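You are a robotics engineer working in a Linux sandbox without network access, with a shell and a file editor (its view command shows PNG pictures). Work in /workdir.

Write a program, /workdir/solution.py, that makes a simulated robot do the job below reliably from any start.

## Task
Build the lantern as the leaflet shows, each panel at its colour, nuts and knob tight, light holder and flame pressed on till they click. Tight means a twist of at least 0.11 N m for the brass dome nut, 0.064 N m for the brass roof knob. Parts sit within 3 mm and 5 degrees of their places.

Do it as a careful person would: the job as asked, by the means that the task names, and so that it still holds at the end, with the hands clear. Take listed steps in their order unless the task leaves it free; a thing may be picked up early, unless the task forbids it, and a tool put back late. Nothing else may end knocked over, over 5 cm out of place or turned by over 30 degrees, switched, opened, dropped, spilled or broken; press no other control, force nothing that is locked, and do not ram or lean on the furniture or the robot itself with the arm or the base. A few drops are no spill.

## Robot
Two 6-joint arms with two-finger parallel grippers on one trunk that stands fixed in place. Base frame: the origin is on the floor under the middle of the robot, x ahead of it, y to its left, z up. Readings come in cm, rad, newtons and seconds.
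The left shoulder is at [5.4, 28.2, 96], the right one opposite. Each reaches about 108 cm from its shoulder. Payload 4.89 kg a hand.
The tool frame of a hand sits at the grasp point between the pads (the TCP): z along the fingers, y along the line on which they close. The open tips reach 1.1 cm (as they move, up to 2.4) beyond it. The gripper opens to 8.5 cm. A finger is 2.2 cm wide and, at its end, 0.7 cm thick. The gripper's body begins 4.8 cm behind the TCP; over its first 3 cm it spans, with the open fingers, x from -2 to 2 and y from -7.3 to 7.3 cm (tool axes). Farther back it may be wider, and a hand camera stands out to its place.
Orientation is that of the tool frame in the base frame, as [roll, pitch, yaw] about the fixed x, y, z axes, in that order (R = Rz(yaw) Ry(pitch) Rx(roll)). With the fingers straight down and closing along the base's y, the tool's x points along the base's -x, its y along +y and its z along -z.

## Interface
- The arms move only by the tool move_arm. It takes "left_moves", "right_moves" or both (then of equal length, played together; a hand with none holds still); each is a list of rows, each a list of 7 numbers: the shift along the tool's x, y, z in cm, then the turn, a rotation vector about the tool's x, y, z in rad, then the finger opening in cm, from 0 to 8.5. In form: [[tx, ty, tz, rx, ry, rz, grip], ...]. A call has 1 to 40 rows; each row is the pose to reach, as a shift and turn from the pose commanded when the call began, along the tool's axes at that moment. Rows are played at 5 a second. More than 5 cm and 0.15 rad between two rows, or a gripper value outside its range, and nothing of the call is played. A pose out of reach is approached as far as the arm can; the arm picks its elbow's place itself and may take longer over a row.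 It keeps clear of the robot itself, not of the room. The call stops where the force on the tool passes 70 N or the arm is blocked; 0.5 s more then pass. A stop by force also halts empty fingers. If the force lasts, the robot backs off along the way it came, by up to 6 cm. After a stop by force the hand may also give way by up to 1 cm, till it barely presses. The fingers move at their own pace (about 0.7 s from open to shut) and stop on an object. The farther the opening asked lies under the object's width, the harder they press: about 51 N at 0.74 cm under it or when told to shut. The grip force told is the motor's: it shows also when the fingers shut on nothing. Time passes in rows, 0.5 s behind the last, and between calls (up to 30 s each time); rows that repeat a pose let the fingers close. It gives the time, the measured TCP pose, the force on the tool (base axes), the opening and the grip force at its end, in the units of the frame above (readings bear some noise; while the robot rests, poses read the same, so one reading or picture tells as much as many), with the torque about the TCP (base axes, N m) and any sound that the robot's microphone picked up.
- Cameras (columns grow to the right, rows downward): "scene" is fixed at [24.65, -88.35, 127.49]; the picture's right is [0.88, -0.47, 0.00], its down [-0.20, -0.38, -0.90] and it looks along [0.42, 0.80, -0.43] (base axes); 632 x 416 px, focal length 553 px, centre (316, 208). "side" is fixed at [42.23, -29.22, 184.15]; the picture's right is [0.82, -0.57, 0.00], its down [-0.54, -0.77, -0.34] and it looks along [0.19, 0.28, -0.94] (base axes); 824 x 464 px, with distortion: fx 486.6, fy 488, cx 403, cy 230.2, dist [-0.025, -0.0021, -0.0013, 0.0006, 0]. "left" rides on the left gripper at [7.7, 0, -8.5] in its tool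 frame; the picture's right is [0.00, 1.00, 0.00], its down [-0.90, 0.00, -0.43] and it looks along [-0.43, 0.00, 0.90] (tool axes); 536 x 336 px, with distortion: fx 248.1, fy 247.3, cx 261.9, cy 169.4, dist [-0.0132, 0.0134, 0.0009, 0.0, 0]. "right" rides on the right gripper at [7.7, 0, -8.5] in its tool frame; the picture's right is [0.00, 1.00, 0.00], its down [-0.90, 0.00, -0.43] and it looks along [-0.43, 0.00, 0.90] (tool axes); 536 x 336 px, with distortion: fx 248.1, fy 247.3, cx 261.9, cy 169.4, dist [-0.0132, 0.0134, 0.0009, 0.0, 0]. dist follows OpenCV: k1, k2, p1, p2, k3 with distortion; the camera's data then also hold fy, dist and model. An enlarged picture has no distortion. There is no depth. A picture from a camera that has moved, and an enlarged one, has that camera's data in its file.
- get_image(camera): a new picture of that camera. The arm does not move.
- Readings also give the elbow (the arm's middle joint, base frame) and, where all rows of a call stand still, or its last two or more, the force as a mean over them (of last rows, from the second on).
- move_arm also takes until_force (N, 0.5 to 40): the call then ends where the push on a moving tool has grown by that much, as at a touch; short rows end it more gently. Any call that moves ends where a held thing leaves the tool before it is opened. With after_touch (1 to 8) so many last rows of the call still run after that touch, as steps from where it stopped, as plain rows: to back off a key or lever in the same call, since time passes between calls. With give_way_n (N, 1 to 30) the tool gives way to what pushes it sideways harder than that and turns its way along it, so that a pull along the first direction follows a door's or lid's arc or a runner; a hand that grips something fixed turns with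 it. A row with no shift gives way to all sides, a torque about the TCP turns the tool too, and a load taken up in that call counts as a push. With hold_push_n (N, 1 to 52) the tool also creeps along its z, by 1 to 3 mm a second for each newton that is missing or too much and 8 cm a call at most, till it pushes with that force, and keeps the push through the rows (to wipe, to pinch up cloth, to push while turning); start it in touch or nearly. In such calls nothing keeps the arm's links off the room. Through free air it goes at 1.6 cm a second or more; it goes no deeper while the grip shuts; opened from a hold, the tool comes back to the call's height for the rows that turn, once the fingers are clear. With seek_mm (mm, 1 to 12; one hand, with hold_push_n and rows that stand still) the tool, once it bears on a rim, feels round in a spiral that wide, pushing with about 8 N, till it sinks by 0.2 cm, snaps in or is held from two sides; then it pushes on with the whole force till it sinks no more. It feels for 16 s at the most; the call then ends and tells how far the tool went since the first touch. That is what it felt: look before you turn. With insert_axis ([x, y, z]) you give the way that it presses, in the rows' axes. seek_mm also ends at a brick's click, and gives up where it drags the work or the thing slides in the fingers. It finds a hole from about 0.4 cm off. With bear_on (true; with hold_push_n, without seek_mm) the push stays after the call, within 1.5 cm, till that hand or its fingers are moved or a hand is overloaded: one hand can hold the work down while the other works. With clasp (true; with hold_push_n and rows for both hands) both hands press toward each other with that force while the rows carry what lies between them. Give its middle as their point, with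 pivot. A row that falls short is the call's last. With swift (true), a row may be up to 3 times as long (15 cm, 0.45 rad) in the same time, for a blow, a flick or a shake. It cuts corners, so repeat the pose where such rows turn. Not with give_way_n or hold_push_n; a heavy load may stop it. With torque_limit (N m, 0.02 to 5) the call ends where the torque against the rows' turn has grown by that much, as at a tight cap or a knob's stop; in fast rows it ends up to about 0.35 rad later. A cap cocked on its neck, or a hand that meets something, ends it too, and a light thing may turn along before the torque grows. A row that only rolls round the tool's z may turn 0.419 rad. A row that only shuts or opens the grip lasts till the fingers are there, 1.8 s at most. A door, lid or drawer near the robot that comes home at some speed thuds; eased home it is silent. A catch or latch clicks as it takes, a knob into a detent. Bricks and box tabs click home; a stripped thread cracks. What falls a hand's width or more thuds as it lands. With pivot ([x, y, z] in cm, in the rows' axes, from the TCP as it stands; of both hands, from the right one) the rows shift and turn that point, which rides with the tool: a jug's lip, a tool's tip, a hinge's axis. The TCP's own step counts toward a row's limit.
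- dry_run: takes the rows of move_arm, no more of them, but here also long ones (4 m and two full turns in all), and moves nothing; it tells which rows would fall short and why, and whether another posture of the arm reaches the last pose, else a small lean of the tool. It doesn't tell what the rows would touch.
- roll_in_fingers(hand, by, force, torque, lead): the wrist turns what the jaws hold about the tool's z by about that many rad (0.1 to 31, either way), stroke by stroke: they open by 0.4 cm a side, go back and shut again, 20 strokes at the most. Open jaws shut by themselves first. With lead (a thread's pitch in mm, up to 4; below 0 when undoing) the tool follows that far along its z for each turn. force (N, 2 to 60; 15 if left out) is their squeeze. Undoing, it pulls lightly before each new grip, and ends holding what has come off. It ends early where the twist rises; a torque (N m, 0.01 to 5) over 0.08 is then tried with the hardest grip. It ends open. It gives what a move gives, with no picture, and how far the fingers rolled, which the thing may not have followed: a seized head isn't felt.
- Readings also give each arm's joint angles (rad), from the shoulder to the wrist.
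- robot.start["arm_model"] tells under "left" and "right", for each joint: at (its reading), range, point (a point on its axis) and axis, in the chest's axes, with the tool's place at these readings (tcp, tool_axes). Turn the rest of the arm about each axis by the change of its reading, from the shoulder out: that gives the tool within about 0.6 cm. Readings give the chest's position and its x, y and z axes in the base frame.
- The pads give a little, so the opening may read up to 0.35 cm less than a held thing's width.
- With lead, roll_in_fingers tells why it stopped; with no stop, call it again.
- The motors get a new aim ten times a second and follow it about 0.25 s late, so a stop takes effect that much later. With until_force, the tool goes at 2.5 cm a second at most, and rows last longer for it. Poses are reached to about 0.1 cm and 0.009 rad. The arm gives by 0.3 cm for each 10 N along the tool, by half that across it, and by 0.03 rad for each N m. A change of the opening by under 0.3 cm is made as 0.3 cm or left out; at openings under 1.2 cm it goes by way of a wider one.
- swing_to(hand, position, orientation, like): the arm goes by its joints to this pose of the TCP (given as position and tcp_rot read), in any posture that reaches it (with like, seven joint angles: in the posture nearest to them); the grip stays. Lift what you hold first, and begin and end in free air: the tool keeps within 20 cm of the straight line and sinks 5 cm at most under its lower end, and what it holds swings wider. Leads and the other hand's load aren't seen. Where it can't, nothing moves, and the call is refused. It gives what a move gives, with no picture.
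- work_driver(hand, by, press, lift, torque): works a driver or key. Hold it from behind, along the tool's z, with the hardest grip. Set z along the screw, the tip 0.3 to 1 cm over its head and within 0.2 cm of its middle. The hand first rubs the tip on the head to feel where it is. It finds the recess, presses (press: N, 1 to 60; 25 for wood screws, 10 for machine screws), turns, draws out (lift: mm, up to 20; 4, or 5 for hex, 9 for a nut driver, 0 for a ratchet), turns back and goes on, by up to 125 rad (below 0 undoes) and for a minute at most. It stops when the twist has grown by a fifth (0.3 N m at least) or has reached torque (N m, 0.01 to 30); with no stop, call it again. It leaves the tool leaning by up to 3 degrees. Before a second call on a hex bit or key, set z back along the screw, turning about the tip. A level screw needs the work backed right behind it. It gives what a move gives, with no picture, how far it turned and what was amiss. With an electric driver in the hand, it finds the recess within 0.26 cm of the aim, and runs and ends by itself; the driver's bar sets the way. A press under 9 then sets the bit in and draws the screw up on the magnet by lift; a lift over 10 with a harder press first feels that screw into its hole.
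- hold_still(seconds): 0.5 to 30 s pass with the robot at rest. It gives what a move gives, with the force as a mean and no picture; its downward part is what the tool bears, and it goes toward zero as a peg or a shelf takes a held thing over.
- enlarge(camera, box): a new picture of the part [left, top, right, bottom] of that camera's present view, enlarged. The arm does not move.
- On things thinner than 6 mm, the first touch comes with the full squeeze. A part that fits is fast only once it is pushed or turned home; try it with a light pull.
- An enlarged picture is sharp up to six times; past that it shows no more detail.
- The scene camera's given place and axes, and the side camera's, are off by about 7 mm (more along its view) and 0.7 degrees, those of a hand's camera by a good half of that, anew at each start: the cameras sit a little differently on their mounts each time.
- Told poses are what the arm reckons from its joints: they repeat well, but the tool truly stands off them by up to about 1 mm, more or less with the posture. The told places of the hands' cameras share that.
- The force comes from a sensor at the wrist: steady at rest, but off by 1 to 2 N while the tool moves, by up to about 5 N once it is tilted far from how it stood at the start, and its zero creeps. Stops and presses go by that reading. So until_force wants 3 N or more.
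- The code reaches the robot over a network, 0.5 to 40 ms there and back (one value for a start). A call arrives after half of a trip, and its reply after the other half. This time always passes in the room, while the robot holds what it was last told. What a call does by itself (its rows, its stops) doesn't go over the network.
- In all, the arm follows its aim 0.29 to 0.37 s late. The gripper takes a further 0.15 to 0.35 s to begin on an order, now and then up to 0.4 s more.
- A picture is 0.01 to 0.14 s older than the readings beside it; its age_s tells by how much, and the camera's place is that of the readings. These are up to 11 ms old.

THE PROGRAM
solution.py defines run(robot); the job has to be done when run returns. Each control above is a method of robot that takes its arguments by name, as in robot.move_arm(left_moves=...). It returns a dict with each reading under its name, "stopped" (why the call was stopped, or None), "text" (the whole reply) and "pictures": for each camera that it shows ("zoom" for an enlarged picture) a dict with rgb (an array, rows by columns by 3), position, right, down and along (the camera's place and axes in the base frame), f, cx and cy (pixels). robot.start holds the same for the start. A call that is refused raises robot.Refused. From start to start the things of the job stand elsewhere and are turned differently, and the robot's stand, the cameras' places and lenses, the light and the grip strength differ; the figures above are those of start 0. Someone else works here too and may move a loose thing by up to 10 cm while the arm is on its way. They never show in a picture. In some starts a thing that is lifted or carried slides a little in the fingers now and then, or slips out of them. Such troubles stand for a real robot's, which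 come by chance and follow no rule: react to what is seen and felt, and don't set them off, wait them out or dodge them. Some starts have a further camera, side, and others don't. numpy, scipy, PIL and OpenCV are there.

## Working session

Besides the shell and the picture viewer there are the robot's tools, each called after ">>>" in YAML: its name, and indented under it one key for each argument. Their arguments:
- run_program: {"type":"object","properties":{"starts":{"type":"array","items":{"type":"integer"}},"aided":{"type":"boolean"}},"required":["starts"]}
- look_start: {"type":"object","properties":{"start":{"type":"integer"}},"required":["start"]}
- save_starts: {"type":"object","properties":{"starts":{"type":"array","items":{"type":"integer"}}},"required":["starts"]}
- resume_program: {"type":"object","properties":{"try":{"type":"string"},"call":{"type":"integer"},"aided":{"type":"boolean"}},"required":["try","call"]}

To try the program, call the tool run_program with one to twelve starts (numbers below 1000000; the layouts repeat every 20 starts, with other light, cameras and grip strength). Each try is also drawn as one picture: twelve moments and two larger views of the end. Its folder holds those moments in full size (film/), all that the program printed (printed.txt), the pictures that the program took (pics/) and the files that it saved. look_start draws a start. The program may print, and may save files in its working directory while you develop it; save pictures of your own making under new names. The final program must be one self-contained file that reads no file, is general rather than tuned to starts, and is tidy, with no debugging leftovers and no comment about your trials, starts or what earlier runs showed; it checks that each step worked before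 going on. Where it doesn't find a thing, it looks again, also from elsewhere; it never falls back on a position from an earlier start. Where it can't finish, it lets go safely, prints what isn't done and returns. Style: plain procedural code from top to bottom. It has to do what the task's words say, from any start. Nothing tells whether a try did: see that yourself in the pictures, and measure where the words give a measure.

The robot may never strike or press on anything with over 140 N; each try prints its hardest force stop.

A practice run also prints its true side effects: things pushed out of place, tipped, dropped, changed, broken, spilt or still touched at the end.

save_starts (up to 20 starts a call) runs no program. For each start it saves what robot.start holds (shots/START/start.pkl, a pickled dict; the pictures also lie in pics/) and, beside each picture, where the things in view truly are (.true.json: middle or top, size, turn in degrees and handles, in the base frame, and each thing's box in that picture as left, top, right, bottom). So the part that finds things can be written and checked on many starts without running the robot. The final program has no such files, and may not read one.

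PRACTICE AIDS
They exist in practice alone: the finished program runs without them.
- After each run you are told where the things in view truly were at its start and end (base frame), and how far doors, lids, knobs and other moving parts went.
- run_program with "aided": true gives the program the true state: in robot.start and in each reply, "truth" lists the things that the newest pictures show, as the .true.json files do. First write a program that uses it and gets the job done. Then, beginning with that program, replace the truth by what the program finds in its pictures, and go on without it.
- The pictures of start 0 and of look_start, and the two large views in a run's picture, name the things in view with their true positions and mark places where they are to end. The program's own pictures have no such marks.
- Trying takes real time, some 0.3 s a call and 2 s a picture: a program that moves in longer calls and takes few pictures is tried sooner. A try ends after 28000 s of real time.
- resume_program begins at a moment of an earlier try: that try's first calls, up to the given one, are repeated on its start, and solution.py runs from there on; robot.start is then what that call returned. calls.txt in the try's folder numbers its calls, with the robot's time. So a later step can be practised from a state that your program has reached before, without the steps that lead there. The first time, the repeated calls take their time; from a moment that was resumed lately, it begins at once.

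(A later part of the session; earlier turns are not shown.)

```bash
cd /workdir && cat src/core.py src/motion.py src/vision.py
```

```text
"""Builds the printed lantern. Lengths are in cm, angles in rad, poses are 4 x 4 matrices in the base frame."""
import cv2
import numpy as np
from scipy.spatial.transform import Rotation

QUARTER = np.pi / 2
UP = np.array([0.0, 0.0, 1.0])
S = {}                                  # the robot, its latest readings and what has been found so far


class Trouble(Exception):
    """A step went wrong; it may be tried again."""


# ---------------------------------------------------------------- geometry

def vec(*a):
    return np.array(a, float)


def norm(v):
    return float(np.linalg.norm(v))


def unit(v):
    return np.asarray(v, float) / norm(v)


def wrap(a, period=2 * np.pi):
    return (a + period / 2) % period - period / 2


def rot(v):
    return cv2.Rodrigues(np.array(v, float))[0]


def rotvec(R):
    return Rotation.from_matrix(R).as_rotvec()


def rz(a):
    return rot([0, 0, a])


def frame(p=(0, 0, 0), R=np.eye(3)):
    T = np.eye(4)
    T[:3, :3], T[:3, 3] = R, p
    return T


def inv(T):
    return frame(-T[:3, :3].T @ T[:3, 3], T[:3, :3].T)


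def apply(T, p):
    return np.asarray(p, float) @ T[:3, :3].T + T[:3, 3]


def bearing(v):
    return float(np.arctan2(v[1], v[0]))


def level(a):
    return vec(np.cos(a), np.sin(a), 0)


def flatten(T):
    return frame(T[:3, 3], rz(bearing(T[:3, 0])))


def raised(T, dz):
    return frame(T[:3, 3] + dz * UP, T[:3, :3])


def at_height(T, z):
    return raised(T, z - T[2, 3])


def shifted(T, x):
    """T moved by x[:3] and turned by x[3:6] about its own origin, in the axes that T is given in."""
    return frame(T[:3, 3] + x[:3], rot(x[3:6]) @ T[:3, :3])


def down(p, yaw=0.0, lean=0.0):
    """Tool pose with the fingers down and the camera facing along yaw; lean tips the fingers that way."""
    return frame(p, rz(yaw) @ np.diag([-1.0, 1.0, -1.0]) @ rot([0, -lean, 0]))


def box(x, y, z):
    """Corners of a box; each side is a range or a half-width."""
    sides = [s if np.ndim(s) else (-s, s) for s in (x, y, z)]
    return np.array([[a, b, c] for a in sides[0] for b in sides[1] for c in sides[2]], float)


def lathe(profile, at=(0, 0), sides=32):
    """Vertices of a round body from its (radius, height) pairs."""
    a = np.arange(sides) * 2 * np.pi / sides
    return np.concatenate([np.c_[at[0] + r * np.cos(a), at[1] + r * np.sin(a), np.full(sides, z)] for r, z in profile])


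# ---------------------------------------------------------------- the arms

OTHER = {'left': 'right', 'right': 'left'}
ARM_SPAN, WRIST_SIDE, WRIST_OFFSET, HAND_LENGTH, ROLL_LIMIT = 81.7, 13.4, 10.0, 24.2, 2.97


def note(reply):
    S['now'] = reply
    S['clicked'] = S['clicked'] or 'snap' in reply['text']
    return reply


def tcp(hand):
    now = S['now']
    return frame(now[hand + '_position'], Rotation.from_euler('xyz', now[hand + '_tcp_rot']).as_matrix())


def opening(hand):
    return S['now'][hand + '_gripper_width']


def force(hand):
    return vec(*S['now'][hand + '_force'])


def tip_reach(width):
    """How far the fingertips stand beyond the TCP at this opening."""
    return float(np.interp(width, (0, 1.5, 3, 4, 5, 6, 7, 8.5), (2.36, 2.40, 2.31, 2.22, 2.08, 1.87, 1.6, 1.06)))


def finger_shapes(width):
    """Convex pieces, in tool axes, that cover both fingers."""
    tip, y = tip_reach(width), width / 2
    pad = box(1.15, (y, y + 0.9), (tip - 3.9, tip + 0.05))
    link = np.r_[box(1.8, (y, y + 3.0), (tip - 4.5, tip - 3.6)), box(1.9, (0.5, 7.0), (-8, -7))]
    return [piece * (1, side, 1) for piece in (pad, link) for side in (1, -1)]


def posture(hand, T):
    """For a tool pose: the reach that the arm has left, its heading, the wrist's roll, and where its lowest joints are."""
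    side = 1 if hand == 'right' else -1
    wrist = T[:3, 3] - HAND_LENGTH * T[:3, 2] - S['shoulder', hand]
    heading = bearing(wrist) - side * np.arcsin(min(1.0, WRIST_SIDE / norm(wrist[:2])))
    across = level(heading + QUARTER)
    axis = np.cross(T[:3, 2], across)
    joint = wrist - WRIST_OFFSET * unit(axis)
    slack = ARM_SPAN - np.hypot(joint @ level(heading), joint[2]) if norm(axis) > 0.35 else -10.0
    roll = np.arctan2(-axis @ T[:3, 1], -axis @ T[:3, 0])
    return slack, heading, roll, S['shoulder', hand] + [joint, joint - side * WRIST_SIDE * across]


def reachable(hand, *poses, spare=0.3):
    return all(slack > spare and abs(roll) < ROLL_LIMIT for slack, _, roll, _ in (posture(hand, T) for T in poses))


def swing_and_yaw(T):
    axis = np.cross(-UP, T[:3, 2])
    swing = axis * np.arctan2(norm(axis), -T[2, 2]) / max(norm(axis), 1e-9)
    return swing, bearing(-rot(-swing) @ T[:3, 0])


def between(hand, A, B, step, turn):
    """Poses along the straight way from A to B; the wrist rolls the way round that its joint allows."""
    (swing_a, yaw_a), (swing_b, yaw_b) = swing_and_yaw(A), swing_and_yaw(B)
    allowed = sum(posture(hand, B)[1:3]) - sum(posture(hand, A)[1:3])
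    spin = allowed + wrap(yaw_b - yaw_a - allowed)
    n = int(np.ceil(max(1.0, norm(B[:3, 3] - A[:3, 3]) / step, (abs(spin) + norm(swing_b - swing_a)) / turn)))
    return [frame(A[:3, 3] + t * (B[:3, 3] - A[:3, 3]),
                  rot(swing_a + t * (swing_b - swing_a)) @ down((0, 0, 0), yaw_a + t * spin)[:3, :3])
            for t in np.arange(1, n + 1) / n]


def play(hand, poses, **options):
    """One move_arm call through these poses. Keeps track of the pose that is commanded afterwards."""
    start = S['aim', hand]
    steps = [inv(start) @ T for T in poses]
    rows = [[float(x) for x in (*D[:3, 3], *rotvec(D[:3, :3]), S['grip', hand])] for D in steps]
    reply = note(S['robot'].move_arm(**{hand + '_moves': rows}, **options))
    now, aim = tcp(hand), poses[-1]
    way = aim[:3, 3] - start[:3, 3]
    if reply['stopped'] and norm(way) > 1e-3:
        aim = frame(start[:3, 3] + unit(way) * ((now[:3, 3] - start[:3, 3]) @ unit(way)), aim[:3, :3])
    if norm(now[:3, 3] - aim[:3, 3]) > (0.15 if norm(force(hand)) < 2.5 and not options else 0.6):
        aim = frame(now[:3, 3], aim[:3, :3])
    S['aim', hand] = now if norm(rotvec(now[:3, :3].T @ aim[:3, :3])) > 0.04 else aim
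    if 'left the tool' in (reply['stopped'] or ''):
        S['aim', hand] = now
        loser = OTHER[hand] if OTHER[hand] + ' hand' in reply['stopped'] else hand
        if S['held', loser]:
            raise Trouble('the %s slipped out of the fingers' % part_with(loser))
        return play(hand, poses[int(np.argmin([norm((T - now)[:3, 3]) for T in poses])):], **options)     # it was only touched
    return reply


def part_with(hand):
    """Notes that the load has left the hand, and where. Returns its name."""
    kind, H = S['held', hand]
    S['held', hand], S['last'] = None, tcp(hand) @ H
    return kind


def go(hand, *targets, grip=None, step=4.0):
    """Moves through free air, by straight lines, from target to target."""
    if grip is not None:
        S['grip', hand] = grip
    poses = [S['aim', hand]]
    for T in targets:
        poses += between(hand, poses[-1], T, min(step, 2.5) if S['held', hand] else step, 0.14) + [T]
    poses = poses[1:]
    while poses:
        turned = [norm(rotvec(S['aim', hand][:3, :3].T @ T[:3, :3])) > 2.9 for T in poses[:40]]
        n = turned.index(True) if any(turned) else len(turned)
        reply = play(hand, poses[:n])
        if reply['stopped']:
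            raise Trouble('the %s hand was stopped on its way: %s' % (hand, reply['stopped']))
        poses = poses[n:]
    if norm(tcp(hand)[:3, 3] - targets[-1][:3, 3]) > 1.0:
        raise Trouble('the %s hand did not get where it was sent' % hand)


def begin(robot):
    S.clear()
    S.update(robot=robot, built=[], done=[], things={}, last=None, failed=[], attempt=0, clicked=False)
    start = note(robot.start)
    for hand in OTHER:
        S['aim', hand], S['grip', hand], S['held', hand] = tcp(hand), 8.5, None
        S['shoulder', hand] = vec(*start['chest position']) + start['arm_model'][hand]['point'][0]
        S['lens', hand] = as_view(hand, start['pictures'][hand])
        S['mount', hand] = inv(tcp(hand)) @ S['lens', hand]['told']
        S['fix', hand] = np.eye(4)


# ---------------------------------------------------------------- pictures and outline fitting

def as_view(camera, picture):
    axes = np.array([picture['right'], picture['down'], picture['along']], float).T
    told = frame(picture['position'], Rotation.from_matrix(axes).as_matrix())
    return {'camera': camera, 'told': told, 'f': picture['f'], 'centre': vec(picture['cx'], picture['cy']) - 0.5,
            'rgb': np.asarray(picture['rgb'], np.float32)}


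def look(hand, target=None, radius=None, past_load=True):
    """A picture from a hand's camera: all of its view, or enlarged to show this radius round the target."""
    lens = S['lens', hand]
    height, width = lens['rgb'].shape[:2]
    window = [0, 0, width, height]
    if target is not None:
        q = apply(inv(tcp(hand) @ S['mount', hand] @ S['fix', hand]), target)
        half = np.clip(radius * lens['f'] / max(q[2], 1.0), height / 12, height / 2) * vec(width / height, 1)
        middle = np.clip(to_pixels(lens, q), half, (width, height) - half)
        window = [int(round(c)) for c in (*(middle - half), *(middle + half))]
    view = as_view(hand, S['robot'].enlarge(camera=hand, box=window)['pictures']['zoom'])
    view['tool'] = view['told'] @ inv(S['mount', hand])
    hiding = finger_shapes(opening(hand))
    if past_load and S['held', hand]:
        kind, H = S['held', hand]
        hiding += [apply(H, piece) for piece in pieces_of(kind)]
    view['fingers'] = [apply(inv(eye(view)) @ view['tool'], piece) for piece in hiding]
    return view


def eye(view):
    """True pose of the camera that took this view."""
    return view['told'] @ S['fix', view['camera']]


def to_pixels(view, q):
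    return q[..., :2] / np.maximum(q[..., 2:], 0.5) * view['f'] + view['centre']


def project(view, p):
    return to_pixels(view, apply(inv(eye(view)), p))


def on_level(view, uv, z):
    """Where the rays through these pixels meet the level plane at height z."""
    E = eye(view)
    xy = (np.asarray(uv, float) - view['centre']) / view['f']
    ray = np.concatenate([xy, np.ones_like(xy[..., :1])], -1) @ E[:3, :3].T
    return E[:3, 3] + ray * ((z - E[2, 3]) / np.minimum(ray[..., 2:], -1e-3))


HUES = {'wood': (44, 14, 0.11), 'orange': (65, 5, 0.3), 'brass': (75, 11, 0.22), 'yellow': (76, 12, 0.15),
        'green': (115, 28, 0.1), 'pink': (-5, 18, 0.1), 'blue': (-155, 35, 0.08)}     # hue, its spread, least strength


def ramp(x, low, high):
    return np.clip((x - low) / (high - low), 0, 1)


def tints(view):
    """Log brightness and two log colour ratios of each pixel."""
    r, g, b = cv2.split(np.log(cv2.GaussianBlur(view['rgb'], (0, 0), 0.8) + 10))
    return cv2.merge([(r + g + b) / 3, r - g, g - b])


def likeness(view, surface):
    """Two pictures: one in which this kind of surface is higher than its surroundings, and where the colour suits it."""
    if surface not in view:
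        light, u, v = cv2.split(tints(view) - S['grey', view['camera']])
        colour = np.hypot(u, v)
        if surface in ('white', 'black'):
            view[surface] = light * (1.2 if surface == 'white' else -2.0), ramp(colour, 0.3, 0.15)
        else:
            hue, width, faint = HUES[surface]
            off = np.abs(wrap(np.degrees(np.arctan2(v, u)) - hue, 360))
            bright = ramp(light + (2 * u + v) / 3, -0.4, -0.05) if surface == 'orange' else 1.0
            suits = ramp(colour, faint, 2 * faint) * ramp(off, width + min(width, 7), width) * bright
            strip = ramp(light, -0.85, -1.15) * ramp(colour, 0.3, 0.15) * (surface in SIDES)
            view[surface] = np.maximum(suits, strip), suits
    return view[surface]


def channel(view, surface):
    """A picture in which the edges of this kind of surface show as steps."""
    if 'edges' not in view:
        r, g, b = cv2.split(cv2.GaussianBlur(view['rgb'], (0, 0), 0.8))
        light = 0.5 * np.log((r + g + b) / 3 + 12)
        warm, gold = (r - b) / (r + b + 16), (g - b) / (g + b + 16)
        view['edges'] = {'black': -light, 'hole': -light, 'wood': warm, 'brass': gold, 'orange': gold,
                         'any': cv2.merge([light, warm, gold])}
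    return view['edges'].get(surface, view['edges']['any'])


def sample(image, uv):
    uv = np.asarray(uv, np.float32)
    return cv2.remap(image, uv[..., 0], uv[..., 1], cv2.INTER_LINEAR, borderMode=cv2.BORDER_REPLICATE)


def hull(uv):
    return cv2.convexHull(uv.astype(np.float32), returnPoints=False)[:, 0]


def inside(polygon, uv, margin):
    edge = np.roll(polygon, -1, 0) - polygon
    normal = np.c_[edge[:, 1], -edge[:, 0]] / (np.linalg.norm(edge, axis=1)[:, None] + 1e-9)
    return (uv @ normal.T - (polygon * normal).sum(1)).max(1) < margin


def outline(view, pieces, covers, T, spacing=4.0):
    """Points, in the part's frame, along the visible outline of convex pieces, with their outward picture normals."""
    def polygon(vertices):
        uv = to_pixels(view, apply(T, vertices))
        order = hull(uv)
        return vertices[order], uv[order], apply(T, vertices[order])[:, 2]

    shapes = [polygon(p) for p in pieces]
    masks = [polygon(p)[1] for p in covers]
    height, width = view['rgb'].shape[:2]
    points, normals = [np.zeros((0, 3))], [np.zeros((0, 2))]
    for i, (P, uv, depth) in enumerate(shapes):
        edge = np.roll(uv, -1, 0) - uv
        length = np.linalg.norm(edge, axis=1) + 1e-9
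        end = np.cumsum(length)
        s = np.arange(spacing / 2, end[-1], max(spacing, end[-1] / 300))
        k = np.searchsorted(end, s)
        t = (1 - (end[k] - s) / length[k])[:, None]
        j = (k + 1) % len(P)
        at = uv[k] + t * edge[k]
        t = t * depth[k, None] / (t * depth[k, None] + (1 - t) * depth[j, None])
        keep = (at > 4).all(1) & (at < (width - 5, height - 5)).all(1)
        for other in masks + [shape[1] for n, shape in enumerate(shapes) if n != i]:
            keep &= ~inside(other, at, 2.0)
        points.append((P[k] + t * (P[j] - P[k]))[keep])
        normals.append((np.c_[edge[k, 1], -edge[k, 0]] / length[k, None])[keep])
    return np.concatenate(points), np.concatenate(normals)


def edge_profiles(view, name, uv, normals, reach):
    """Strength of the step from inside to outside, at each offset along each normal."""
    stride = max(1.0, reach / 14)
    t = np.arange(-np.ceil(reach / stride) - 2, np.ceil(reach / stride) + 3) * stride
    line = uv[:, None] + normals[:, None] * t[None, :, None]
    side = 1.3 * normals[:, None, ::-1] * (1, -1)
    value = sum(sample(channel(view, name), line + k * side) for k in (-1, 0, 1)) / 3
    step = (value[:, :-4] + 2 * value[:, 1:-3] - 2 * value[:, 3:-1] - value[:, 4:]) / 3
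    return t[2:-2], np.linalg.norm(step, axis=2) if step.ndim == 3 else step


def edge_offsets(view, name, uv, normals, reach):
    t, step = edge_profiles(view, name, uv, normals, reach)
    k = np.argmax((np.maximum(step, 0) ** 0.7 * np.exp(-(t / reach) ** 2))[:, 1:-1], 1) + 1
    rows = np.arange(len(k))
    for _ in range(2):
        k = np.clip(k + np.argmax([step[rows, k + d] for d in (-1, 0, 1)], 0) - 1, 1, len(t) - 2)
    a, b, c = (step[rows, k + d] for d in (-1, 0, 1))
    peak = (b >= a) & (b >= c)
    return t[k] + np.clip((a - c) / (2 * np.minimum(a - 2 * b + c, -1e-6)), -0.5, 0.5) * (t[1] - t[0]), b * peak


def fit(model, place, spread, views, reaches=(0.4, 0.25, 0.15, 0.08, 0.05), x=None):
    """Fits parameters x, so that the model at place(x, view), in camera axes, lies on the edges in the views.

    spread is how far each parameter is expected from zero. Returns x and the share of the outline that lies on an edge.
    """
    spread = np.asarray(spread, float)
    x = np.zeros(len(spread)) if x is None else np.array(x, float)
    share = 0.0
    for reach in reaches:
        J, miss, weight, tolerance = [], [], [], []
        for view in views:
            T = place(x, view)
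            nudged = [place(x + 1e-4 * e, view) for e in np.eye(len(x))]
            hands = [apply(inv(T), cover) for cover in view.get('fingers', [])]
            for name, pieces, covers in model:
                P, N = outline(view, pieces, covers + hands, T)
                if len(P) < 3:
                    continue
                q = apply(T, P)
                uv = to_pixels(view, q)
                scale = view['f'] / np.median(q[:, 2])
                offset, strength = edge_offsets(view, name, uv, N, max(3.0, reach * scale))
                J.append(np.stack([((to_pixels(view, apply(M, P)) - uv) * N).sum(1) / 1e-4 for M in nudged], 1) / scale)
                miss.append(offset / scale)
                weight.append(np.clip((strength - 0.02) / 0.08, 0, 1))
                tolerance.append(np.full(len(P), max(0.025, 1.2 / scale)))
        if not J:
            return x, 0.0
        J, miss, weight, tolerance = map(np.concatenate, (J, miss, weight, tolerance))
        dx = np.zeros(len(x))
        for width in np.geomspace(reach, reach / 5, 6):
            w = weight / (1 + ((miss - J @ dx) / np.maximum(width, tolerance / 2)) ** 2) ** 2 / (2 * tolerance) ** 2
            dx = np.linalg.solve(J.T @ (J * w[:, None]) + np.diag(spread ** -2.0), J.T @ (w * miss) - x / spread ** 2)
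        x = x + dx
        share = float(np.mean((np.abs(miss - J @ dx) < tolerance) * np.minimum(1, 3 * weight)))
    return x, share
```

```bash
cd /workdir && cat src/parts.py src/detect.py
```

```text
# ---------------------------------------------------------------- the parts
# A model is a list of (surface, convex pieces, pieces that hide them); z runs up from the part's foot.

TABLE, TRAY = 74.0, 74.6                                    # about where things stand
GROUND = (TABLE + TRAY) / 2
BASE_FLOOR, ROD_TOP, POST_HEIGHT, PANEL_HEIGHT = 1.8, 15.7, 12.0, 11.9
POST_TOP = BASE_FLOOR + POST_HEIGHT
FRAME_TOP = POST_TOP + 1.0
ROOF_FOOT = FRAME_TOP - 0.74
CORNERS = [vec(5, 5, 0), vec(5, -5, 0), vec(-5, 5, 0), vec(-5, -5, 0)]
SIDES = {'blue': 0.0, 'pink': QUARTER, 'yellow': np.pi, 'green': -QUARTER}      # where each colour's tab faces
RODS = [lathe([(0.3, BASE_FLOOR), (0.3, ROD_TOP)], c, 8) for c in CORNERS]


def turned(piece, a):
    return piece @ rz(a).T


RIM = [turned(box((6.2, 7.0), 7.0, (0.4, 2.25)), a) for a in SIDES.values()]


def standing(turns=1, span=2 * np.pi):
    return [frame(R=rz(a)) for a in np.arange(turns) * span / turns]


def part_models():
    tab = np.r_[box((6.22, 7.03), 2.0, (2.25, 2.25)), box((7.03, 7.03), 2.0, (1.5, 1.5))]
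    top = (POST_HEIGHT, POST_HEIGHT)
    notches = [box((0.5, 1.3), 0.3, top), box(0.3, (-1.3, -0.5), top)]
    models = {
        'base': [('wood', [box(7, 7, (0.4, 2.22))], RODS)] + [(c, [turned(tab, a)], RODS) for c, a in SIDES.items()],
        'holder': [('brass', [lathe([(2.26, 1.3)])], []), ('hole', [lathe([(0.47, 0.3)], sides=16)], [])],
        'light': [('white', [lathe([(1.9, 0), (1.9, 2.3), (1.82, 2.38)])], [])],
        'flame': [('orange', [lathe([(0.62, 0), (0.62, 0.85), (0.65, 1.25), (0.4, 2.0), (0.05, 2.6)], sides=16)], [])],
        'rod': [('steel', [lathe([(0.26, -1.2), (0.26, -0.06), (0.205, 0)], sides=24)], [lathe([(0.4, -1.5), (0.4, -1.0)], sides=8)])],
        'post': [('wood', [box(1.1, 1.1, (0, POST_HEIGHT))], notches),
                 ('hole', [lathe([(0.32, POST_HEIGHT)], sides=16), box((0.59, 1.1), 0.21, top),
                           box(0.21, (-1.1, -0.59), top)], [box((1, 1.3), 0.4, top), box(0.4, (-1.3, -1), top)])],
        'top': [('wood', [box(7, 7, (0, 1))], [])],
        'frame': [('wood', [turned(box((3.19, 7), (-7, 3.19), (0, 1)), a) for a in SIDES.values()], []),
                  ('hole', [lathe([(0.35, 1)], c, 16) for c in CORNERS], [])],
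        'nut': [('brass', [lathe([(0.876, 0), (0.876, 1.15), (0.75, 1.52), (0.4, 1.72), (0.05, 1.8)], sides=24)], [])],
        'roof': [('black', [np.r_[box(3.69, 3.69, (0.74, 0.98)), box(1.18, 1.18, (2.75, 2.75))],
                            box(1.18, 1.18, (2.75, 3.96))], [])],
        'knob': [('brass', [lathe([(0.76, 0), (0.76, 1.06)], sides=24),
                            lathe([(0.7, 1.15), (1.1, 1.5), (1.1, 2.4), (0.9, 2.7), (0.55, 2.85)], sides=24)], [])]}
    models.update({colour: [(colour, [box(0.15, 4.3, (0, PANEL_HEIGHT))], [])] for colour in SIDES})
    return models


MODELS = part_models()
UNSEEN = {'holder': [lathe([(2.25, 0), (2.25, 1.38)])], 'roof': [box(3.1, 3.1, (0, 0.74)), lathe([(0.28, 3.96), (0.28, 4.85)], sides=8)],
          'light': [lathe([(0.25, 2.38), (0.25, 3.05)], sides=8)]}      # pieces whose outline is of no use


def pieces_of(kind):
    return [piece for _, pieces, _ in MODELS[kind] for piece in pieces] + UNSEEN.get(kind, [])


def corners_of(kind):
    return np.concatenate(pieces_of(kind))


def middle(kind, T):
    points = corners_of(kind)
    return apply(T, (points.min(0) + points.max(0)) / 2)


def size_of(kind):
    return norm(np.ptp(corners_of(kind), axis=0)) / 2


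def lowest(kind, T):
    return apply(T, corners_of(kind))[:, 2].min()


def turned_over(kind, T, flip=(1, -1, -1)):
    """T with two of the part's axes reversed about its middle."""
    centre = frame(middle(kind, np.eye(4)))
    return T @ centre @ frame(R=np.diag(flip)) @ inv(centre)


def lying(kind, tilts=(0.0,), turns=16, span=2 * np.pi, spin=0.0):
    """Poses of a part on its side, its head raised by each of the tilts."""
    tipped = [rot([0, QUARTER - tilt, 0]) @ rot([spin, 0, 0]) for tilt in tilts]
    return [T @ frame(-(corners_of(kind) @ R.T)[:, 2].min() * UP, R) for R in tipped for T in standing(turns, span)]


# How parts are laid out, how else they may lie after a fall, and how they may lean on something.
STANDING = {'base': standing(36), 'top': standing(12, QUARTER), 'frame': standing(12, QUARTER), 'post': standing(6, QUARTER),
            'roof': standing(9, QUARTER), **{kind: standing() for kind in ('holder', 'light', 'flame', 'nut', 'knob')},
            **{colour: [frame(R=rz(QUARTER)) @ T for T in standing(24, np.pi)] for colour in SIDES}}
LYING = {'flame': lying('flame', [-0.1]), 'nut': lying('nut', turns=12), 'knob': lying('knob', [0.19])}
FALLEN = {'light': lying('light', (0, -1.22), 12), 'post': lying('post', [0], 20, np.pi), 'roof': lying('roof', [-0.75], 24),
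          **{colour: lying(colour, [0], 20, np.pi) for colour in SIDES}}
PROPPED = {'post': lying('post', (0.25, 0.5, 0.8, 1.1, 1.35), 32),
           **{colour: [T for spin in (0, QUARTER) for T in lying(colour, (0.3, 0.6, 0.9, 1.25), 30, spin=spin)] for colour in SIDES}}
GRAIN = {'base': 0.35, 'top': 0.3, 'frame': 0.25, 'roof': 0.3, 'holder': 0.2, 'light': 0.2, 'post': 0.2, 'nut': 0.12,
         'knob': 0.12, 'flame': 0.12, **dict.fromkeys(SIDES, 0.3)}      # the detail at which each part is searched for


# ---------------------------------------------------------------- finding parts in a picture

def paint(shape, polygons):
    mask = np.zeros(shape, np.uint8)
    for uv in polygons:
        cv2.fillConvexPoly(mask, np.round(uv[hull(uv)] * 8).astype(np.int32), 1, shift=3)
    return mask


def seen(view, points):
    """Pixels of these points, and which of them are in the picture and not behind a finger."""
    if 'open' not in view:
        view['open'] = 1 - paint(view['rgb'].shape[:2], [to_pixels(view, piece) for piece in view['fingers']])
        view['open'][[0, -1]] = view['open'][:, [0, -1]] = 0
    uv = project(view, points)
    return uv, sample(view['open'], np.clip(uv, -9, 9999))


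def ground(centre, half, grain, z):
    """A level grid of points; columns run along x and rows along y."""
    n = int(half / grain)
    x, y = np.meshgrid(*[c + grain * np.arange(-n, n + 1) for c in centre[:2]])
    return np.dstack([x, y, np.full_like(x, z)])


def table_grey(views):
    """The tints of the bare table, which is the lighter of the common greys in front of the robot."""
    values = []
    for view in views:
        uv, valid = seen(view, ground((72, view['told'][1, 3]), 16, 0.5, TABLE))
        values.append(sample(tints(view), uv)[valid > 0])
    values = np.concatenate(values)
    tint = np.zeros(2)
    for spread in (0.2, 0.1, 0.06):
        greys = values[np.linalg.norm(values[:, 1:] - tint, axis=1) < spread]
        tint = np.median(greys[:, 1:], 0)
    return np.float32([np.percentile(greys[:, 0], 75), *tint])


def silhouette_scores(view, kind, poses, half):
    """How well the part's silhouette in each of these poses suits the view, for shifts of up to half."""
    grain, lens, centre = GRAIN[kind], eye(view)[:3, 3], middle(kind, poses[0])
    z, n = centre[2], int(half / grain)
    nothing = np.zeros((len(poses), 2 * n + 1, 2 * n + 1), np.float32)

    def flat(piece, T):
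        ray = apply(T, piece) - lens
        return (lens[:2] + ray[:, :2] * (z - lens[2]) / np.minimum(ray[:, 2:], -1.0) - centre[:2]) / grain

    extent = np.concatenate([flat(corners_of(kind), T) for T in poses])
    if np.abs(extent).max() > 150:
        return nothing
    low = np.floor(extent.min(0)) - 6
    width, height = (np.ceil(extent.max(0)) + 7 - low).astype(int)
    x, y = np.meshgrid(centre[0] + grain * (low[0] + np.arange(-n, width + n)), centre[1] + grain * (low[1] + np.arange(-n, height + n)))
    uv, valid = seen(view, np.dstack([x, y, np.full_like(x, z)]))
    valid = valid.astype(np.float32)
    layers = []
    for surface, pieces, _ in MODELS[kind]:
        if surface != 'hole':
            value, suits = (sample(image, uv) for image in likeness(view, surface))
            layers.append((pieces, [valid, valid * value, valid * value ** 2, valid * suits]))
    if layers[0][1][3].sum() * grain ** 2 < 0.15 * size_of(kind) ** 2:
        return nothing

    def means(planes, mask):
        count, *sums = (cv2.matchTemplate(plane, mask.astype(np.float32), cv2.TM_CCORR) for plane in planes)
        return count / max(mask.sum(), 1), *(total / np.maximum(count, 1) for total in sums)

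    def score(T, pieces, planes):
        body = paint((height, width), [flat(piece, T) - low for piece in pieces])
        ring = cv2.dilate(body, cv2.getStructuringElement(cv2.MORPH_ELLIPSE, (9, 9))) - body
        (in_view, a, a2, suits), (ring_in_view, b, b2) = means(planes, body), means(planes[:3], ring)
        scatter = np.sqrt(np.maximum(2 * (a2 + b2) - (a + b) ** 2, 0) + 0.3 ** 2)
        return (a - b) / scatter * ramp(suits, 0.1, 0.7) * ramp(np.minimum(in_view, ring_in_view), 0.3, 0.85)

    return np.array([np.mean([score(T, *layer) for layer in layers], 0) for T in poses], np.float32)


def match(views, kind, rests, p, half):
    """Tries the part in each of these rests, with its middle within half of over p. Returns the best (score, pose) pairs."""
    poses = [frame(p - middle(kind, T) * (1, 1, 0)) @ T for T in rests]
    scores = np.mean([silhouette_scores(view, kind, poses, half) for view in views], 0)
    best, which, n = scores.max(0), scores.argmax(0), len(scores[0]) // 2
    peaks = np.argwhere((best == cv2.dilate(best, np.ones((7, 7), np.uint8))) & (best > 0.25))
    found = [(float(best[i, j]), frame(GRAIN[kind] * vec(j - n, i - n, 0)) @ poses[which[i, j]]) for i, j in peaks]
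    return sorted(found, key=lambda f: -f[0])


def detect(view, kind, rests, centre, radius):
    """Where, within radius of centre and on its level, the view seems to show this part; the likeliest first."""
    cell = 8.0 if GRAIN[kind] < 0.25 else 12.0
    cells = ground(centre, radius + cell / 2, cell, centre[2])
    found = [f for c in cells[seen(view, cells)[1] > 0] for f in match([view], kind, rests, c, cell / 2 + 0.5)]
    kept = []
    for score, T in sorted(found, key=lambda f: -f[0]):
        if all(norm(middle(kind, T) - middle(kind, other)) > 10 * GRAIN[kind] for _, other in kept):
            kept.append((score, T))
    return kept


def measure(kind, guess, views, spread, reaches=(0.4, 0.25, 0.15, 0.08, 0.05)):
    """Refines a part's pose; spread gives the expected shifts and turns about its middle. Returns (share, pose)."""
    pivot = frame(middle(kind, guess))
    rest = inv(pivot) @ guess
    model = [(surface, pieces, covers + S['built'] * (kind == 'base')) for surface, pieces, covers in MODELS[kind]]
    x, share = fit(model, lambda x, view: inv(eye(view)) @ shifted(pivot, x) @ rest, spread, views, reaches)
    return share, shifted(pivot, x) @ rest


def by_notches(T, views):
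    """A post's pose, turned by quarters so that its grooves are where its top shows notches."""
    patch, notch = box(0.1, 0.08, (POST_HEIGHT, POST_HEIGHT)), np.zeros(4)
    for view in views:
        spots = np.array([turned(patch + (1.05 if k % 2 else 0.85, 0, 0), k * QUARTER / 2) for k in range(8)])
        shade = sample(tints(view), project(view, apply(T, spots))).mean(1)
        notch += np.minimum(0.5, np.linalg.norm(shade[::2] - np.median(shade[1::2], 0), axis=1))
    return T @ frame(R=rz(QUARTER * np.argmax(notch + np.roll(notch, 1))))


def by_strip(colour, T, views):
    """A panel's pose, turned over as need be so that its black strip is at the foot of its x face."""
    def evidence(P):
        steps = []
        for view in views:
            uv, valid = seen(view, apply(P, [[(0.15, y, z) for y in (-2, -1, 0, 1, 2)] for z in (0.6, 1.9)]))
            light, coloured = sample(tints(view), uv)[..., 0], sample(likeness(view, colour)[1], uv)[1] * valid.min(0) > 0.5
            if unit(eye(view)[:3, 3] - P[:3, 3]) @ P[:3, 0] > 0.12 and coloured.sum() > 2:
                steps.append(np.median((light[1] - light[0])[coloured]))
        return max(steps, default=0.4) + 0.02 * (P[2, 2] + P[:3, 0] @ T[:3, 0])

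    return max((turned_over(colour, T, (a, a * b, b)) for a in (1, -1) for b in (1, -1)), key=evidence)


def agreement(kind, T, views):
    """How well the part's silhouette at T is filled with its colour, and free of it around."""
    return float(np.mean([max(0.0, silhouette_scores(view, kind, [T], GRAIN[kind] * 1.1).max()) for view in views]))


def room(view, centre, half, own=None):
    """A function that gives, for points near centre, the distance to anything in the view that is not bare top."""
    grain = half / 80
    grid = ground(centre, half, grain, centre[2])
    uv, valid = seen(view, grid)
    light, u, v = cv2.split(sample(tints(view) - S['grey', view['camera']], uv))
    taken = (np.hypot(u, v) > 0.17) | (light > 0.3) | (valid == 0)
    if own is not None:
        mine = paint(view['open'].shape, [project(view, apply(own[1], piece)) for piece in pieces_of(own[0])])
        taken &= cv2.dilate(sample(mine, uv), np.ones((5, 5), np.uint8)) == 0
    taken = cv2.morphologyEx(taken.astype(np.uint8), cv2.MORPH_OPEN, np.ones((2, 2), np.uint8))
    taken |= paint(taken.shape, [(piece - grid[0, 0])[:, :2] / grain for piece in S['things'].values()])      # some are too grey to show
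    distance = cv2.distanceTransform(1 - taken, cv2.DIST_L2, 5) - cv2.distanceTransform(taken, cv2.DIST_L2, 5)
    return lambda points: grain * sample(distance, (points[None, :, :2] - grid[0, 0, :2]) / grain)[0]
```

```bash
cd /workdir && sed -n 1,330p src/handle.py
```

```text
# ---------------------------------------------------------------- getting about

BODY = [box(2.0, 7.3, (-10.0, -4.8)), box((-5.4, 0), 3.0, (-11.7, -8.0)), box((0, 9.5), 2.0, (-11.3, -8.0)),
        box(3.8, 3.8, (-16.0, -10.0)), box(5.0, 5.0, (-30.0, -16.0))]           # the hand behind its fingers, in tool axes
JOINT_RADIUS = 5.5
OUTWARD = {'left': vec(0, 1, 0), 'right': vec(0, -1, 0)}


def hand_boxes(width):
    """Corners of boxes, in tool axes, that cover the hand at this opening; the two pads come first."""
    y, tip = width / 2, tip_reach(width)
    finger = box(1.15, (y, y + 0.9), (tip - 3.9, tip)), box(1.8, (y, y + 3.0), (-4.8, tip - 3.6))
    return np.array([piece * (1, side, 1) for piece in finger for side in (1, -1)] + BODY)


def filled(pieces):
    """Points all through the boxes round these pieces."""
    grids = [np.meshgrid(*[np.linspace(low, high, int((high - low) / 1.3) + 2) for low, high in zip(piece.min(0), piece.max(0))])
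             for piece in pieces]
    return np.concatenate([np.stack(grid, -1).reshape(-1, 3) for grid in grids])


def obstacles():
    """Points on the leaflet, the lantern and the tall loose parts."""
    leaflet = [S['leaflet'] + (z / 2, y, z) for y in range(-22, 23, 2) for z in range(0, 28, 2)]
    return np.concatenate([leaflet, apply(S['base'], filled(RIM + RODS + S['built'])), *S['things'].values()])


def hand_gap(G, width, points):
    """How far a hand with its tool at G stays from these points."""
    boxes, q = hand_boxes(width), apply(inv(G), points)
    gaps = np.maximum(0, np.maximum(boxes.min(1)[:, None] - q, q - boxes.max(1)[:, None]))
    return float(np.sqrt((gaps ** 2).sum(2).min()))


def clearance(hand, G, width, points):
    """How far hand and wrist stay from these points and, the pads apart, from the table."""
    joints = posture(hand, G)[3]
    wrist = min(np.linalg.norm(points - joints[:, None], axis=2).min(), joints[:, 2].min() - TRAY) - JOINT_RADIUS
    return min(hand_gap(G, width, points), wrist, apply(G, hand_boxes(width)[2:])[..., 2].min() - TRAY)


def within_reach(hand, T):
    """T with the fingers tipped away from the shoulder as far as it takes to get there."""
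    axis = np.cross(level(bearing(T[:3, 3] - S['shoulder', hand])), UP)
    tipped = [shifted(T, np.r_[0, 0, 0, a * axis]) for a in np.arange(0, 0.9, 0.05)]
    return next((M for M in tipped if posture(hand, M)[0] > 0.6), tipped[-1])


def skyline():
    return TABLE + max(piece[:, 2].max() for piece in RODS + S['built'])


def safe_height(hand, T):
    """The TCP height at which the hand, turned like T, and its load pass over everything."""
    lowest_point = (np.r_[hand_boxes(0.0), hand_boxes(8.5)] @ T[2, :3]).min() - 1.3
    if S['held', hand]:
        kind, H = S['held', hand]
        lowest_point = min(lowest_point, lowest(kind, T @ H) - T[2, 3] - 3.0)
    return skyline() - lowest_point


def above(hand, T, height=0.0):
    return within_reach(hand, at_height(T, max(T[2, 3], height, safe_height(hand, T))))


def travel(hand, T, grip=None, alone=True):
    """Up, across and down to T. Unless the hands are to meet, the other one gets out of the way first."""
    if alone:
        park(OTHER[hand])
    start = S['aim', hand]
    height = max(safe_height(hand, M) for M in [start] + between(hand, start, T, 200, 0.3))
    if start[2, 3] < height - 0.2:
        go(hand, above(hand, start, height))
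    top = above(hand, T, height)
    go(hand, top, grip=grip)
    if top[2, 3] > T[2, 3] + 0.01:
        go(hand, T)


def park(hand):
    """Takes a hand to its own side; with a load it stays over the table."""
    place = S['leaflet'] - (22, 0, 0) + 34 * OUTWARD[hand] if S['held', hand] else vec(52, -5, 0) + 43 * OUTWARD[hand]
    home = at_height(down(place), 108)
    if norm(S['aim', hand] - home) > 0.5:
        travel(hand, home, alone=False)


def lower(hand, distance, limit=4.0, step=0.3, way=-UP):
    """Goes straight down, or along way, until something is felt. Returns how much of the distance is left."""
    goal = S['aim', hand][:3, 3] + distance * way
    for _ in range(int(np.ceil(distance / step / 40))):
        start = S['aim', hand]
        left = (goal - start[:3, 3]) @ way
        shifts = np.linspace(0, left, int(abs(left) / step) + 2)[1:41]
        if play(hand, [frame(d * way) @ start for d in shifts], until_force=limit)['stopped']:
            break
    return float((goal - tcp(hand)[:3, 3]) @ way)


def settle(hand, T, tolerance=0.04):
    """Works off what the hand, or the foot of its load, is left beside where the pose T would have it."""
    point = S['held', hand][1][:3, 3] if S['held', hand] else np.zeros(3)
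    for _ in range(5):
        miss = (apply(T, point) - apply(tcp(hand), point)) * (1, 1, 0)
        if norm(miss) < tolerance:
            break
        there = frame(miss) @ S['aim', hand]
        play(hand, [raised(there, 0.2), there])


def ease(hand):
    """Lifts the hand until it no longer presses."""
    for _ in range(4):
        if force(hand)[2] > 2.5:
            play(hand, [raised(S['aim', hand], 0.03 * force(hand)[2])] * 2)
    S['aim', hand] = frame(tcp(hand)[:3, 3], S['aim', hand][:3, :3])


def set_fingers(hand, width):
    S['grip', hand] = min(8.5, width)
    play(hand, [S['aim', hand]] * 3)


def let_go(hand, spare=1.2):
    if S['held', hand]:
        part_with(hand)
    set_fingers(hand, opening(hand) + spare)


# ---------------------------------------------------------------- looking for things

# Expected errors of a pose, and how far the edges are sought in each round when it is only roughly known.
FIRM, LOOSE, ASKEW = (0.3, 0.3, 0.15, 0.01, 0.01, 0.03), (0.6, 0.6, 0.5, 0.06, 0.06, 0.25), (0.6, 0.6, 0.6, 0.3, 0.3, 0.3)
COARSE = (0.8, 0.6, 0.4, 0.25, 0.15, 0.08, 0.05)
LOOK_ALIKES = ('flame', 'nut', 'knob')
# Where the hands look from: x and y from where the base stood, and the height.
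LOOKOUTS = {'right': [(-8, -27, 104), (-17, -36, 106), (2, -32, 100), (-14, -6, 106), (-14, 20, 104), (-10, -52, 106)],
            'left': [(-13, 32, 110), (-20, 22, 110), (-4, 34, 104), (-18, 44, 108), (-12, 6, 106)]}
SPACES = {'right': [(-14, -30, 106), (-10, -48, 106), (-14, 4, 106)], 'left': [(-12, 6, 106), (-16, 20, 108)]}


def lookout(hand, place):
    return within_reach(hand, down(S['leaflet'] * (1, 1, 0) - (14.5, 0, 0) + place))


def lookouts(kind):
    """Hands and tool poses from which to survey the table, beginning where this part is laid out."""
    if 'leaflet' not in S:
        return [('right', down(p)) for p in ((62, -14, 110), (72, -20, 104), (58, -30, 112), (62, 0, 108))]
    hands = ('left', 'right') if kind in ('post', *SIDES) else ('right', 'left')
    return [(hand, lookout(hand, place)) for hand in hands for place in LOOKOUTS[hand]]


def hand_for(p):
    """The hand that is to look closely at this place: the right one, unless the left gets there more easily."""
    slack = {hand: posture(hand, down(p + 8 * UP))[0] for hand in OTHER}
    return 'right' if slack['right'] > min(2.0, slack['left']) else 'left'


def alike(kind):
    return LOOK_ALIKES if kind in LOOK_ALIKES else (kind,)


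def is_loose(kind, T):
    """False for parts of the lantern, drawings on the leaflet, places out of reach, and where nothing would bear a part."""
    if 'leaflet' not in S:
        return True
    p = middle(kind, T)
    over, high = np.abs(apply(inv(S['base']), p)[:2]).max() < 7, lowest(kind, T) > TABLE + 1.3
    on_leaflet = p[0] > S['leaflet'][0] - 1.0 and abs(p[1] - S['leaflet'][1]) < 24
    built = any(norm(p - middle(other, S['base'] @ P)) < 1.8 for other, P in S['done'] if other in alike(kind))
    return (over == high or over and size_of(kind) > 5) and not (on_leaflet or built) and posture(hand_for(p), down(p))[0] > -12


def take_stock(view, kinds):
    """Notes where tall parts stand, as the hands have to keep clear of them."""
    for kind in kinds:
        found = detect(view, kind, STANDING[kind], on_level(view, view['centre'], GROUND), 24)
        for n, T in enumerate([T for score, T in found if score > (0.6 if kind == 'roof' else 0.45) and is_loose(kind, T)][:4 if kind == 'post' else 1]):
            S['things'][kind, n] = apply(T, filled([corners_of(kind)]))


def strike_off(kind, T):
    """Forgets where a part stood that is about to be taken; of a post, the pin that it stood on remains."""
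    for (other, n), points in list(S['things'].items()):
        if other == kind and (kind != 'post' or norm(points.mean(0) - middle(kind, T)) < 2.5):
            del S['things'][kind, n]
            if kind == 'post':
                S['things']['pin', n] = vec(*points.mean(0)[:2], TRAY) + box(0.4, 0.4, (0, 2))


def survey(hand, T):
    """A wide view from this pose."""
    travel(hand, T, grip=None if S['held', hand] else 8.5)
    view = look(hand)
    S.setdefault(('grey', hand), table_grey([view]))
    if hand == 'right' and ('roof', 0) in S['things']:
        take_stock(view, ['roof'])
    return view


def likely(view, kind, centre, radius, least):
    """The few poses round centre in which the view seems most to show the part. After trouble it may lie anyhow, also on the lantern."""
    fallen = (S['attempt'] > 0 or least < 0.4) and 'leaflet' in S
    rests = [T for group in (STANDING, LYING, FALLEN, PROPPED)[:4 if fallen else 2] for T in group.get(kind, [])]
    areas = [(vec(*centre[:2], GROUND), radius, 3)]
    if fallen and norm((S['base'][:3, 3] - centre)[:2]) < radius + 5:
        areas += [(apply(S['base'], z * UP), 4, 1) for z in (BASE_FLOOR, 4.2, FRAME_TOP)]
    found = []
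    for place, reach, count in areas:
        hits = [(score - 0.1 * norm((middle(kind, T) - centre)[:2]) / radius, T)
                for score, T in detect(view, kind, rests, place, reach) if score > least and is_loose(kind, T)]
        found += sorted(hits, key=lambda hit: -hit[0])[:count]
    return [T for _, T in sorted(found, key=lambda hit: -hit[0])]


def spot(kind, least):
    """Yields likely poses of a loose part: first near where it was last, then wherever a hand's camera can see."""
    if S['last'] is not None:
        last, p = S['last'], middle(kind, S['last'])
        hand = hand_for(p)
        for yaw in (0.0, 1.6, -1.6):
            T = above(hand, down(p, bearing(p - S['shoulder', hand]) + yaw), skyline() + 9)
            yield from likely(survey(hand, T), kind, p, 13, least)
        yield last
    for hand, T in lookouts(kind):
        view = survey(hand, T)
        yield from likely(view, kind, on_level(view, view['centre'], GROUND), 26, least)


def examine(kind, guess, half):
    """Measures a part, which is within half of the guess, from close by. Returns how sure that is, its pose and the views."""
    p = middle(kind, guess)
    hand, views, found = hand_for(p), [], [(0.0, kind, guess)]
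    for yaw in (QUARTER, 0.0):
        travel(hand, above(hand, down(p, yaw)), grip=None if S['held', hand] else 8.5)
        views.append(look(hand, p, size_of(kind) + half))
    floor = vec(*p[:2], lowest(kind, guess))
    for other in alike(kind):
        for rests, spread in ((STANDING, LOOSE), (LYING, ASKEW), (STANDING, ASKEW), (FALLEN, ASKEW), (PROPPED, ASKEW)):
            for _, T in match(views, other, rests[other], floor, half)[:1] if other in rests else ():
                share, T = measure(other, T, views, spread, COARSE)
                found.append(((share + agreement(other, T, views) + 0.1 * (spread is LOOSE)) * (share > 0.25), other, T))
    quality, other, T = max(found, key=lambda f: f[0])
    if kind == 'post':
        T = turned_over(kind, T) if T[2, 2] < 0 else T
        T = measure(kind, by_notches(T, views), views, LOOSE)[1] if T[2, 2] > 0.85 else T
    if norm(T[:3, 2] - UP) * min(size_of(kind), 7) < (0.5 if kind in SIDES else 0.25):
        T = frame(middle(kind, T) - middle(kind, flatten(T))) @ flatten(T)
    return quality * (other == kind), by_strip(kind, T, views) if kind in SIDES else T, views


def locate(kind):
    """Finds a loose part. Returns its pose and close views of it."""
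    for least, enough in ((0.45, 0.9), (0.32, 0.75)):
        tried, best = [], (enough, None, None)
        for guess in spot(kind, least):
            if all(norm(middle(kind, guess) - p) > 1.0 for p in tried):
                tried.append(middle(kind, guess))
                quality, T, views = examine(kind, guess, max(2.2, 0.6 * size_of(kind)))
                quality -= 0.1 * sum(norm(G[:3, 3] - middle(kind, T)) < size_of(kind) + 3 for G in S['failed'][1:])
                if quality > best[0] and is_loose(kind, T):
                    best = quality, T, views
                if best[0] > 1.1:
                    break
        if best[1] is not None:
            return best[1:]
    raise Trouble('the %s is not to be found' % kind)


def calibrate(hand, kind):
    """Finds how the hand's camera really sits, from views of one part all round. Returns that part's pose."""
    for guess in spot(kind, 0.4):
        target = middle(kind, guess)
        ahead = bearing(target - S['shoulder', hand])
        views = []
        for yaw, lean in ((1.5, 0), (1.2, 0.4), (0, 0.45), (-1.2, 0.4), (-1.5, 0), (0, 0)):
            T = down(target, ahead + yaw, lean)
            T[:3, 3] -= T[:3, 2] * (safe_height(hand, T) + 0.5 - target[2]) / np.cos(lean)
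            travel(hand, within_reach(hand, T))
            views.append(look(hand, target, size_of(kind) + 0.5))
        matches = match(views[-1:], kind, STANDING[kind], vec(*target[:2], guess[2, 3]), 2.0)
        start = matches[0][1] if matches else guess
        x, share = fit(MODELS[kind], lambda x, view: inv(view['told'] @ shifted(np.eye(4), x)) @ shifted(start, np.r_[x[6:9], 0, 0, x[9]]),
                       [0.4] * 3 + [0.01] * 3 + [1.0, 1.0, 0.4, 0.15], views, (1.4, 1.2, 1.0, 0.8, 0.6, 0.4, 0.25, 0.15, 0.1, 0.06))
        if share > 0.5:
            S['fix', hand] = shifted(np.eye(4), x)
            return shifted(start, np.r_[x[6:9], 0, 0, x[9]])
    raise Trouble('the %s is not to be found' % kind)


# ---------------------------------------------------------------- choosing a grip

# Where a standing part is gripped: its width there, and the height of the fingertips over its foot.
GRIPS = {'holder': (4.5, 0.3), 'light': (3.8, 1.0), 'flame': (1.28, 0.3), 'post': (2.2, 7.8), 'frame': (3.81, -0.2),
         'nut': (1.75, 0.3), 'roof': (2.36, 2.9), 'knob': (2.2, 0.6)}
# A part on its side: its width, how far from its foot it is gripped, and the tilt from which it rights itself when stood up.
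SIDE_GRIPS = {'flame': (1.28, 0.8, 0.2), 'nut': (1.75, 1.1, 0.25), 'knob': (2.2, 1.7, 0.05), 'light': (3.8, 1.4, 0.5),
              'post': (2.2, 9.5, 0.0), 'roof': (7.38, 0.9, 0.7)}
# A panel by its faces: the lean of the fingers in its plane, and how far aside and how high their tips are.
FACE_GRIPS = [(0, 0, 7.9), (0, 1.8, 9.0), (0, 0, 9.8), (1.05, 2.0, 5.5), (0.9, 2.0, 5.5), (1.2, 2.0, 5.5), (QUARTER, 2.0, 5.0),
              (2.1, 2.0, 4.5), (2.6, 1.5, 3.6), (np.pi, 0, 4.0), (np.pi, 0, 2.2), (0.6, 1.5, 8.0)]
MOST_LEAN = 1.05                        # beyond this the hand's body would touch the table
PANEL_WIDTH = 8.6                       # a little more than the jaws open by themselves


def tips_at(p, yaw, lean, width):
    """The tool pose that puts the middle of the fingertips at p."""
    return down(p, yaw, lean) @ frame((0, 0, -tip_reach(width)))


def face_grips():
    """Costs and tool poses, in a panel's frame, of the grips on its faces."""
    return [(0.08 * n, tips_at((0, -side * y, z), camera * side * QUARTER, camera * lean, 0.3))
            for n, (lean, y, z) in enumerate(FACE_GRIPS) for side in ((1, -1) if y else (1,)) for camera in (1, -1)]


def edge_grips(kind, T):
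    """Costs and tool poses that put one fingertip on the top beside a flat panel, and the other just over it."""
    floor, grips = lowest(kind, T), []
    for side in (1, -1):
        near, far = (apply(T, (0, side * y, PANEL_HEIGHT / 2)) for y in (PANEL_WIDTH / 2, -PANEL_WIDTH / 2))
        across, tilt = level(bearing(far - near)), np.arcsin(min(0.6, (far[2] + 0.65 - floor) / 8.5))
        tip = vec(*near[:2], floor) - 0.5 * across
        R = rot(tilt * np.cross(across, UP))
        centre = tip + R @ (4.25 * across)
        grips += [(2 * tilt + 0.3 * abs(near[2] - floor), frame(centre, R) @ tips_at((0, 0, 0), bearing(across) + a, 0, 8.5)) for a in (QUARTER, -QUARTER)]
```

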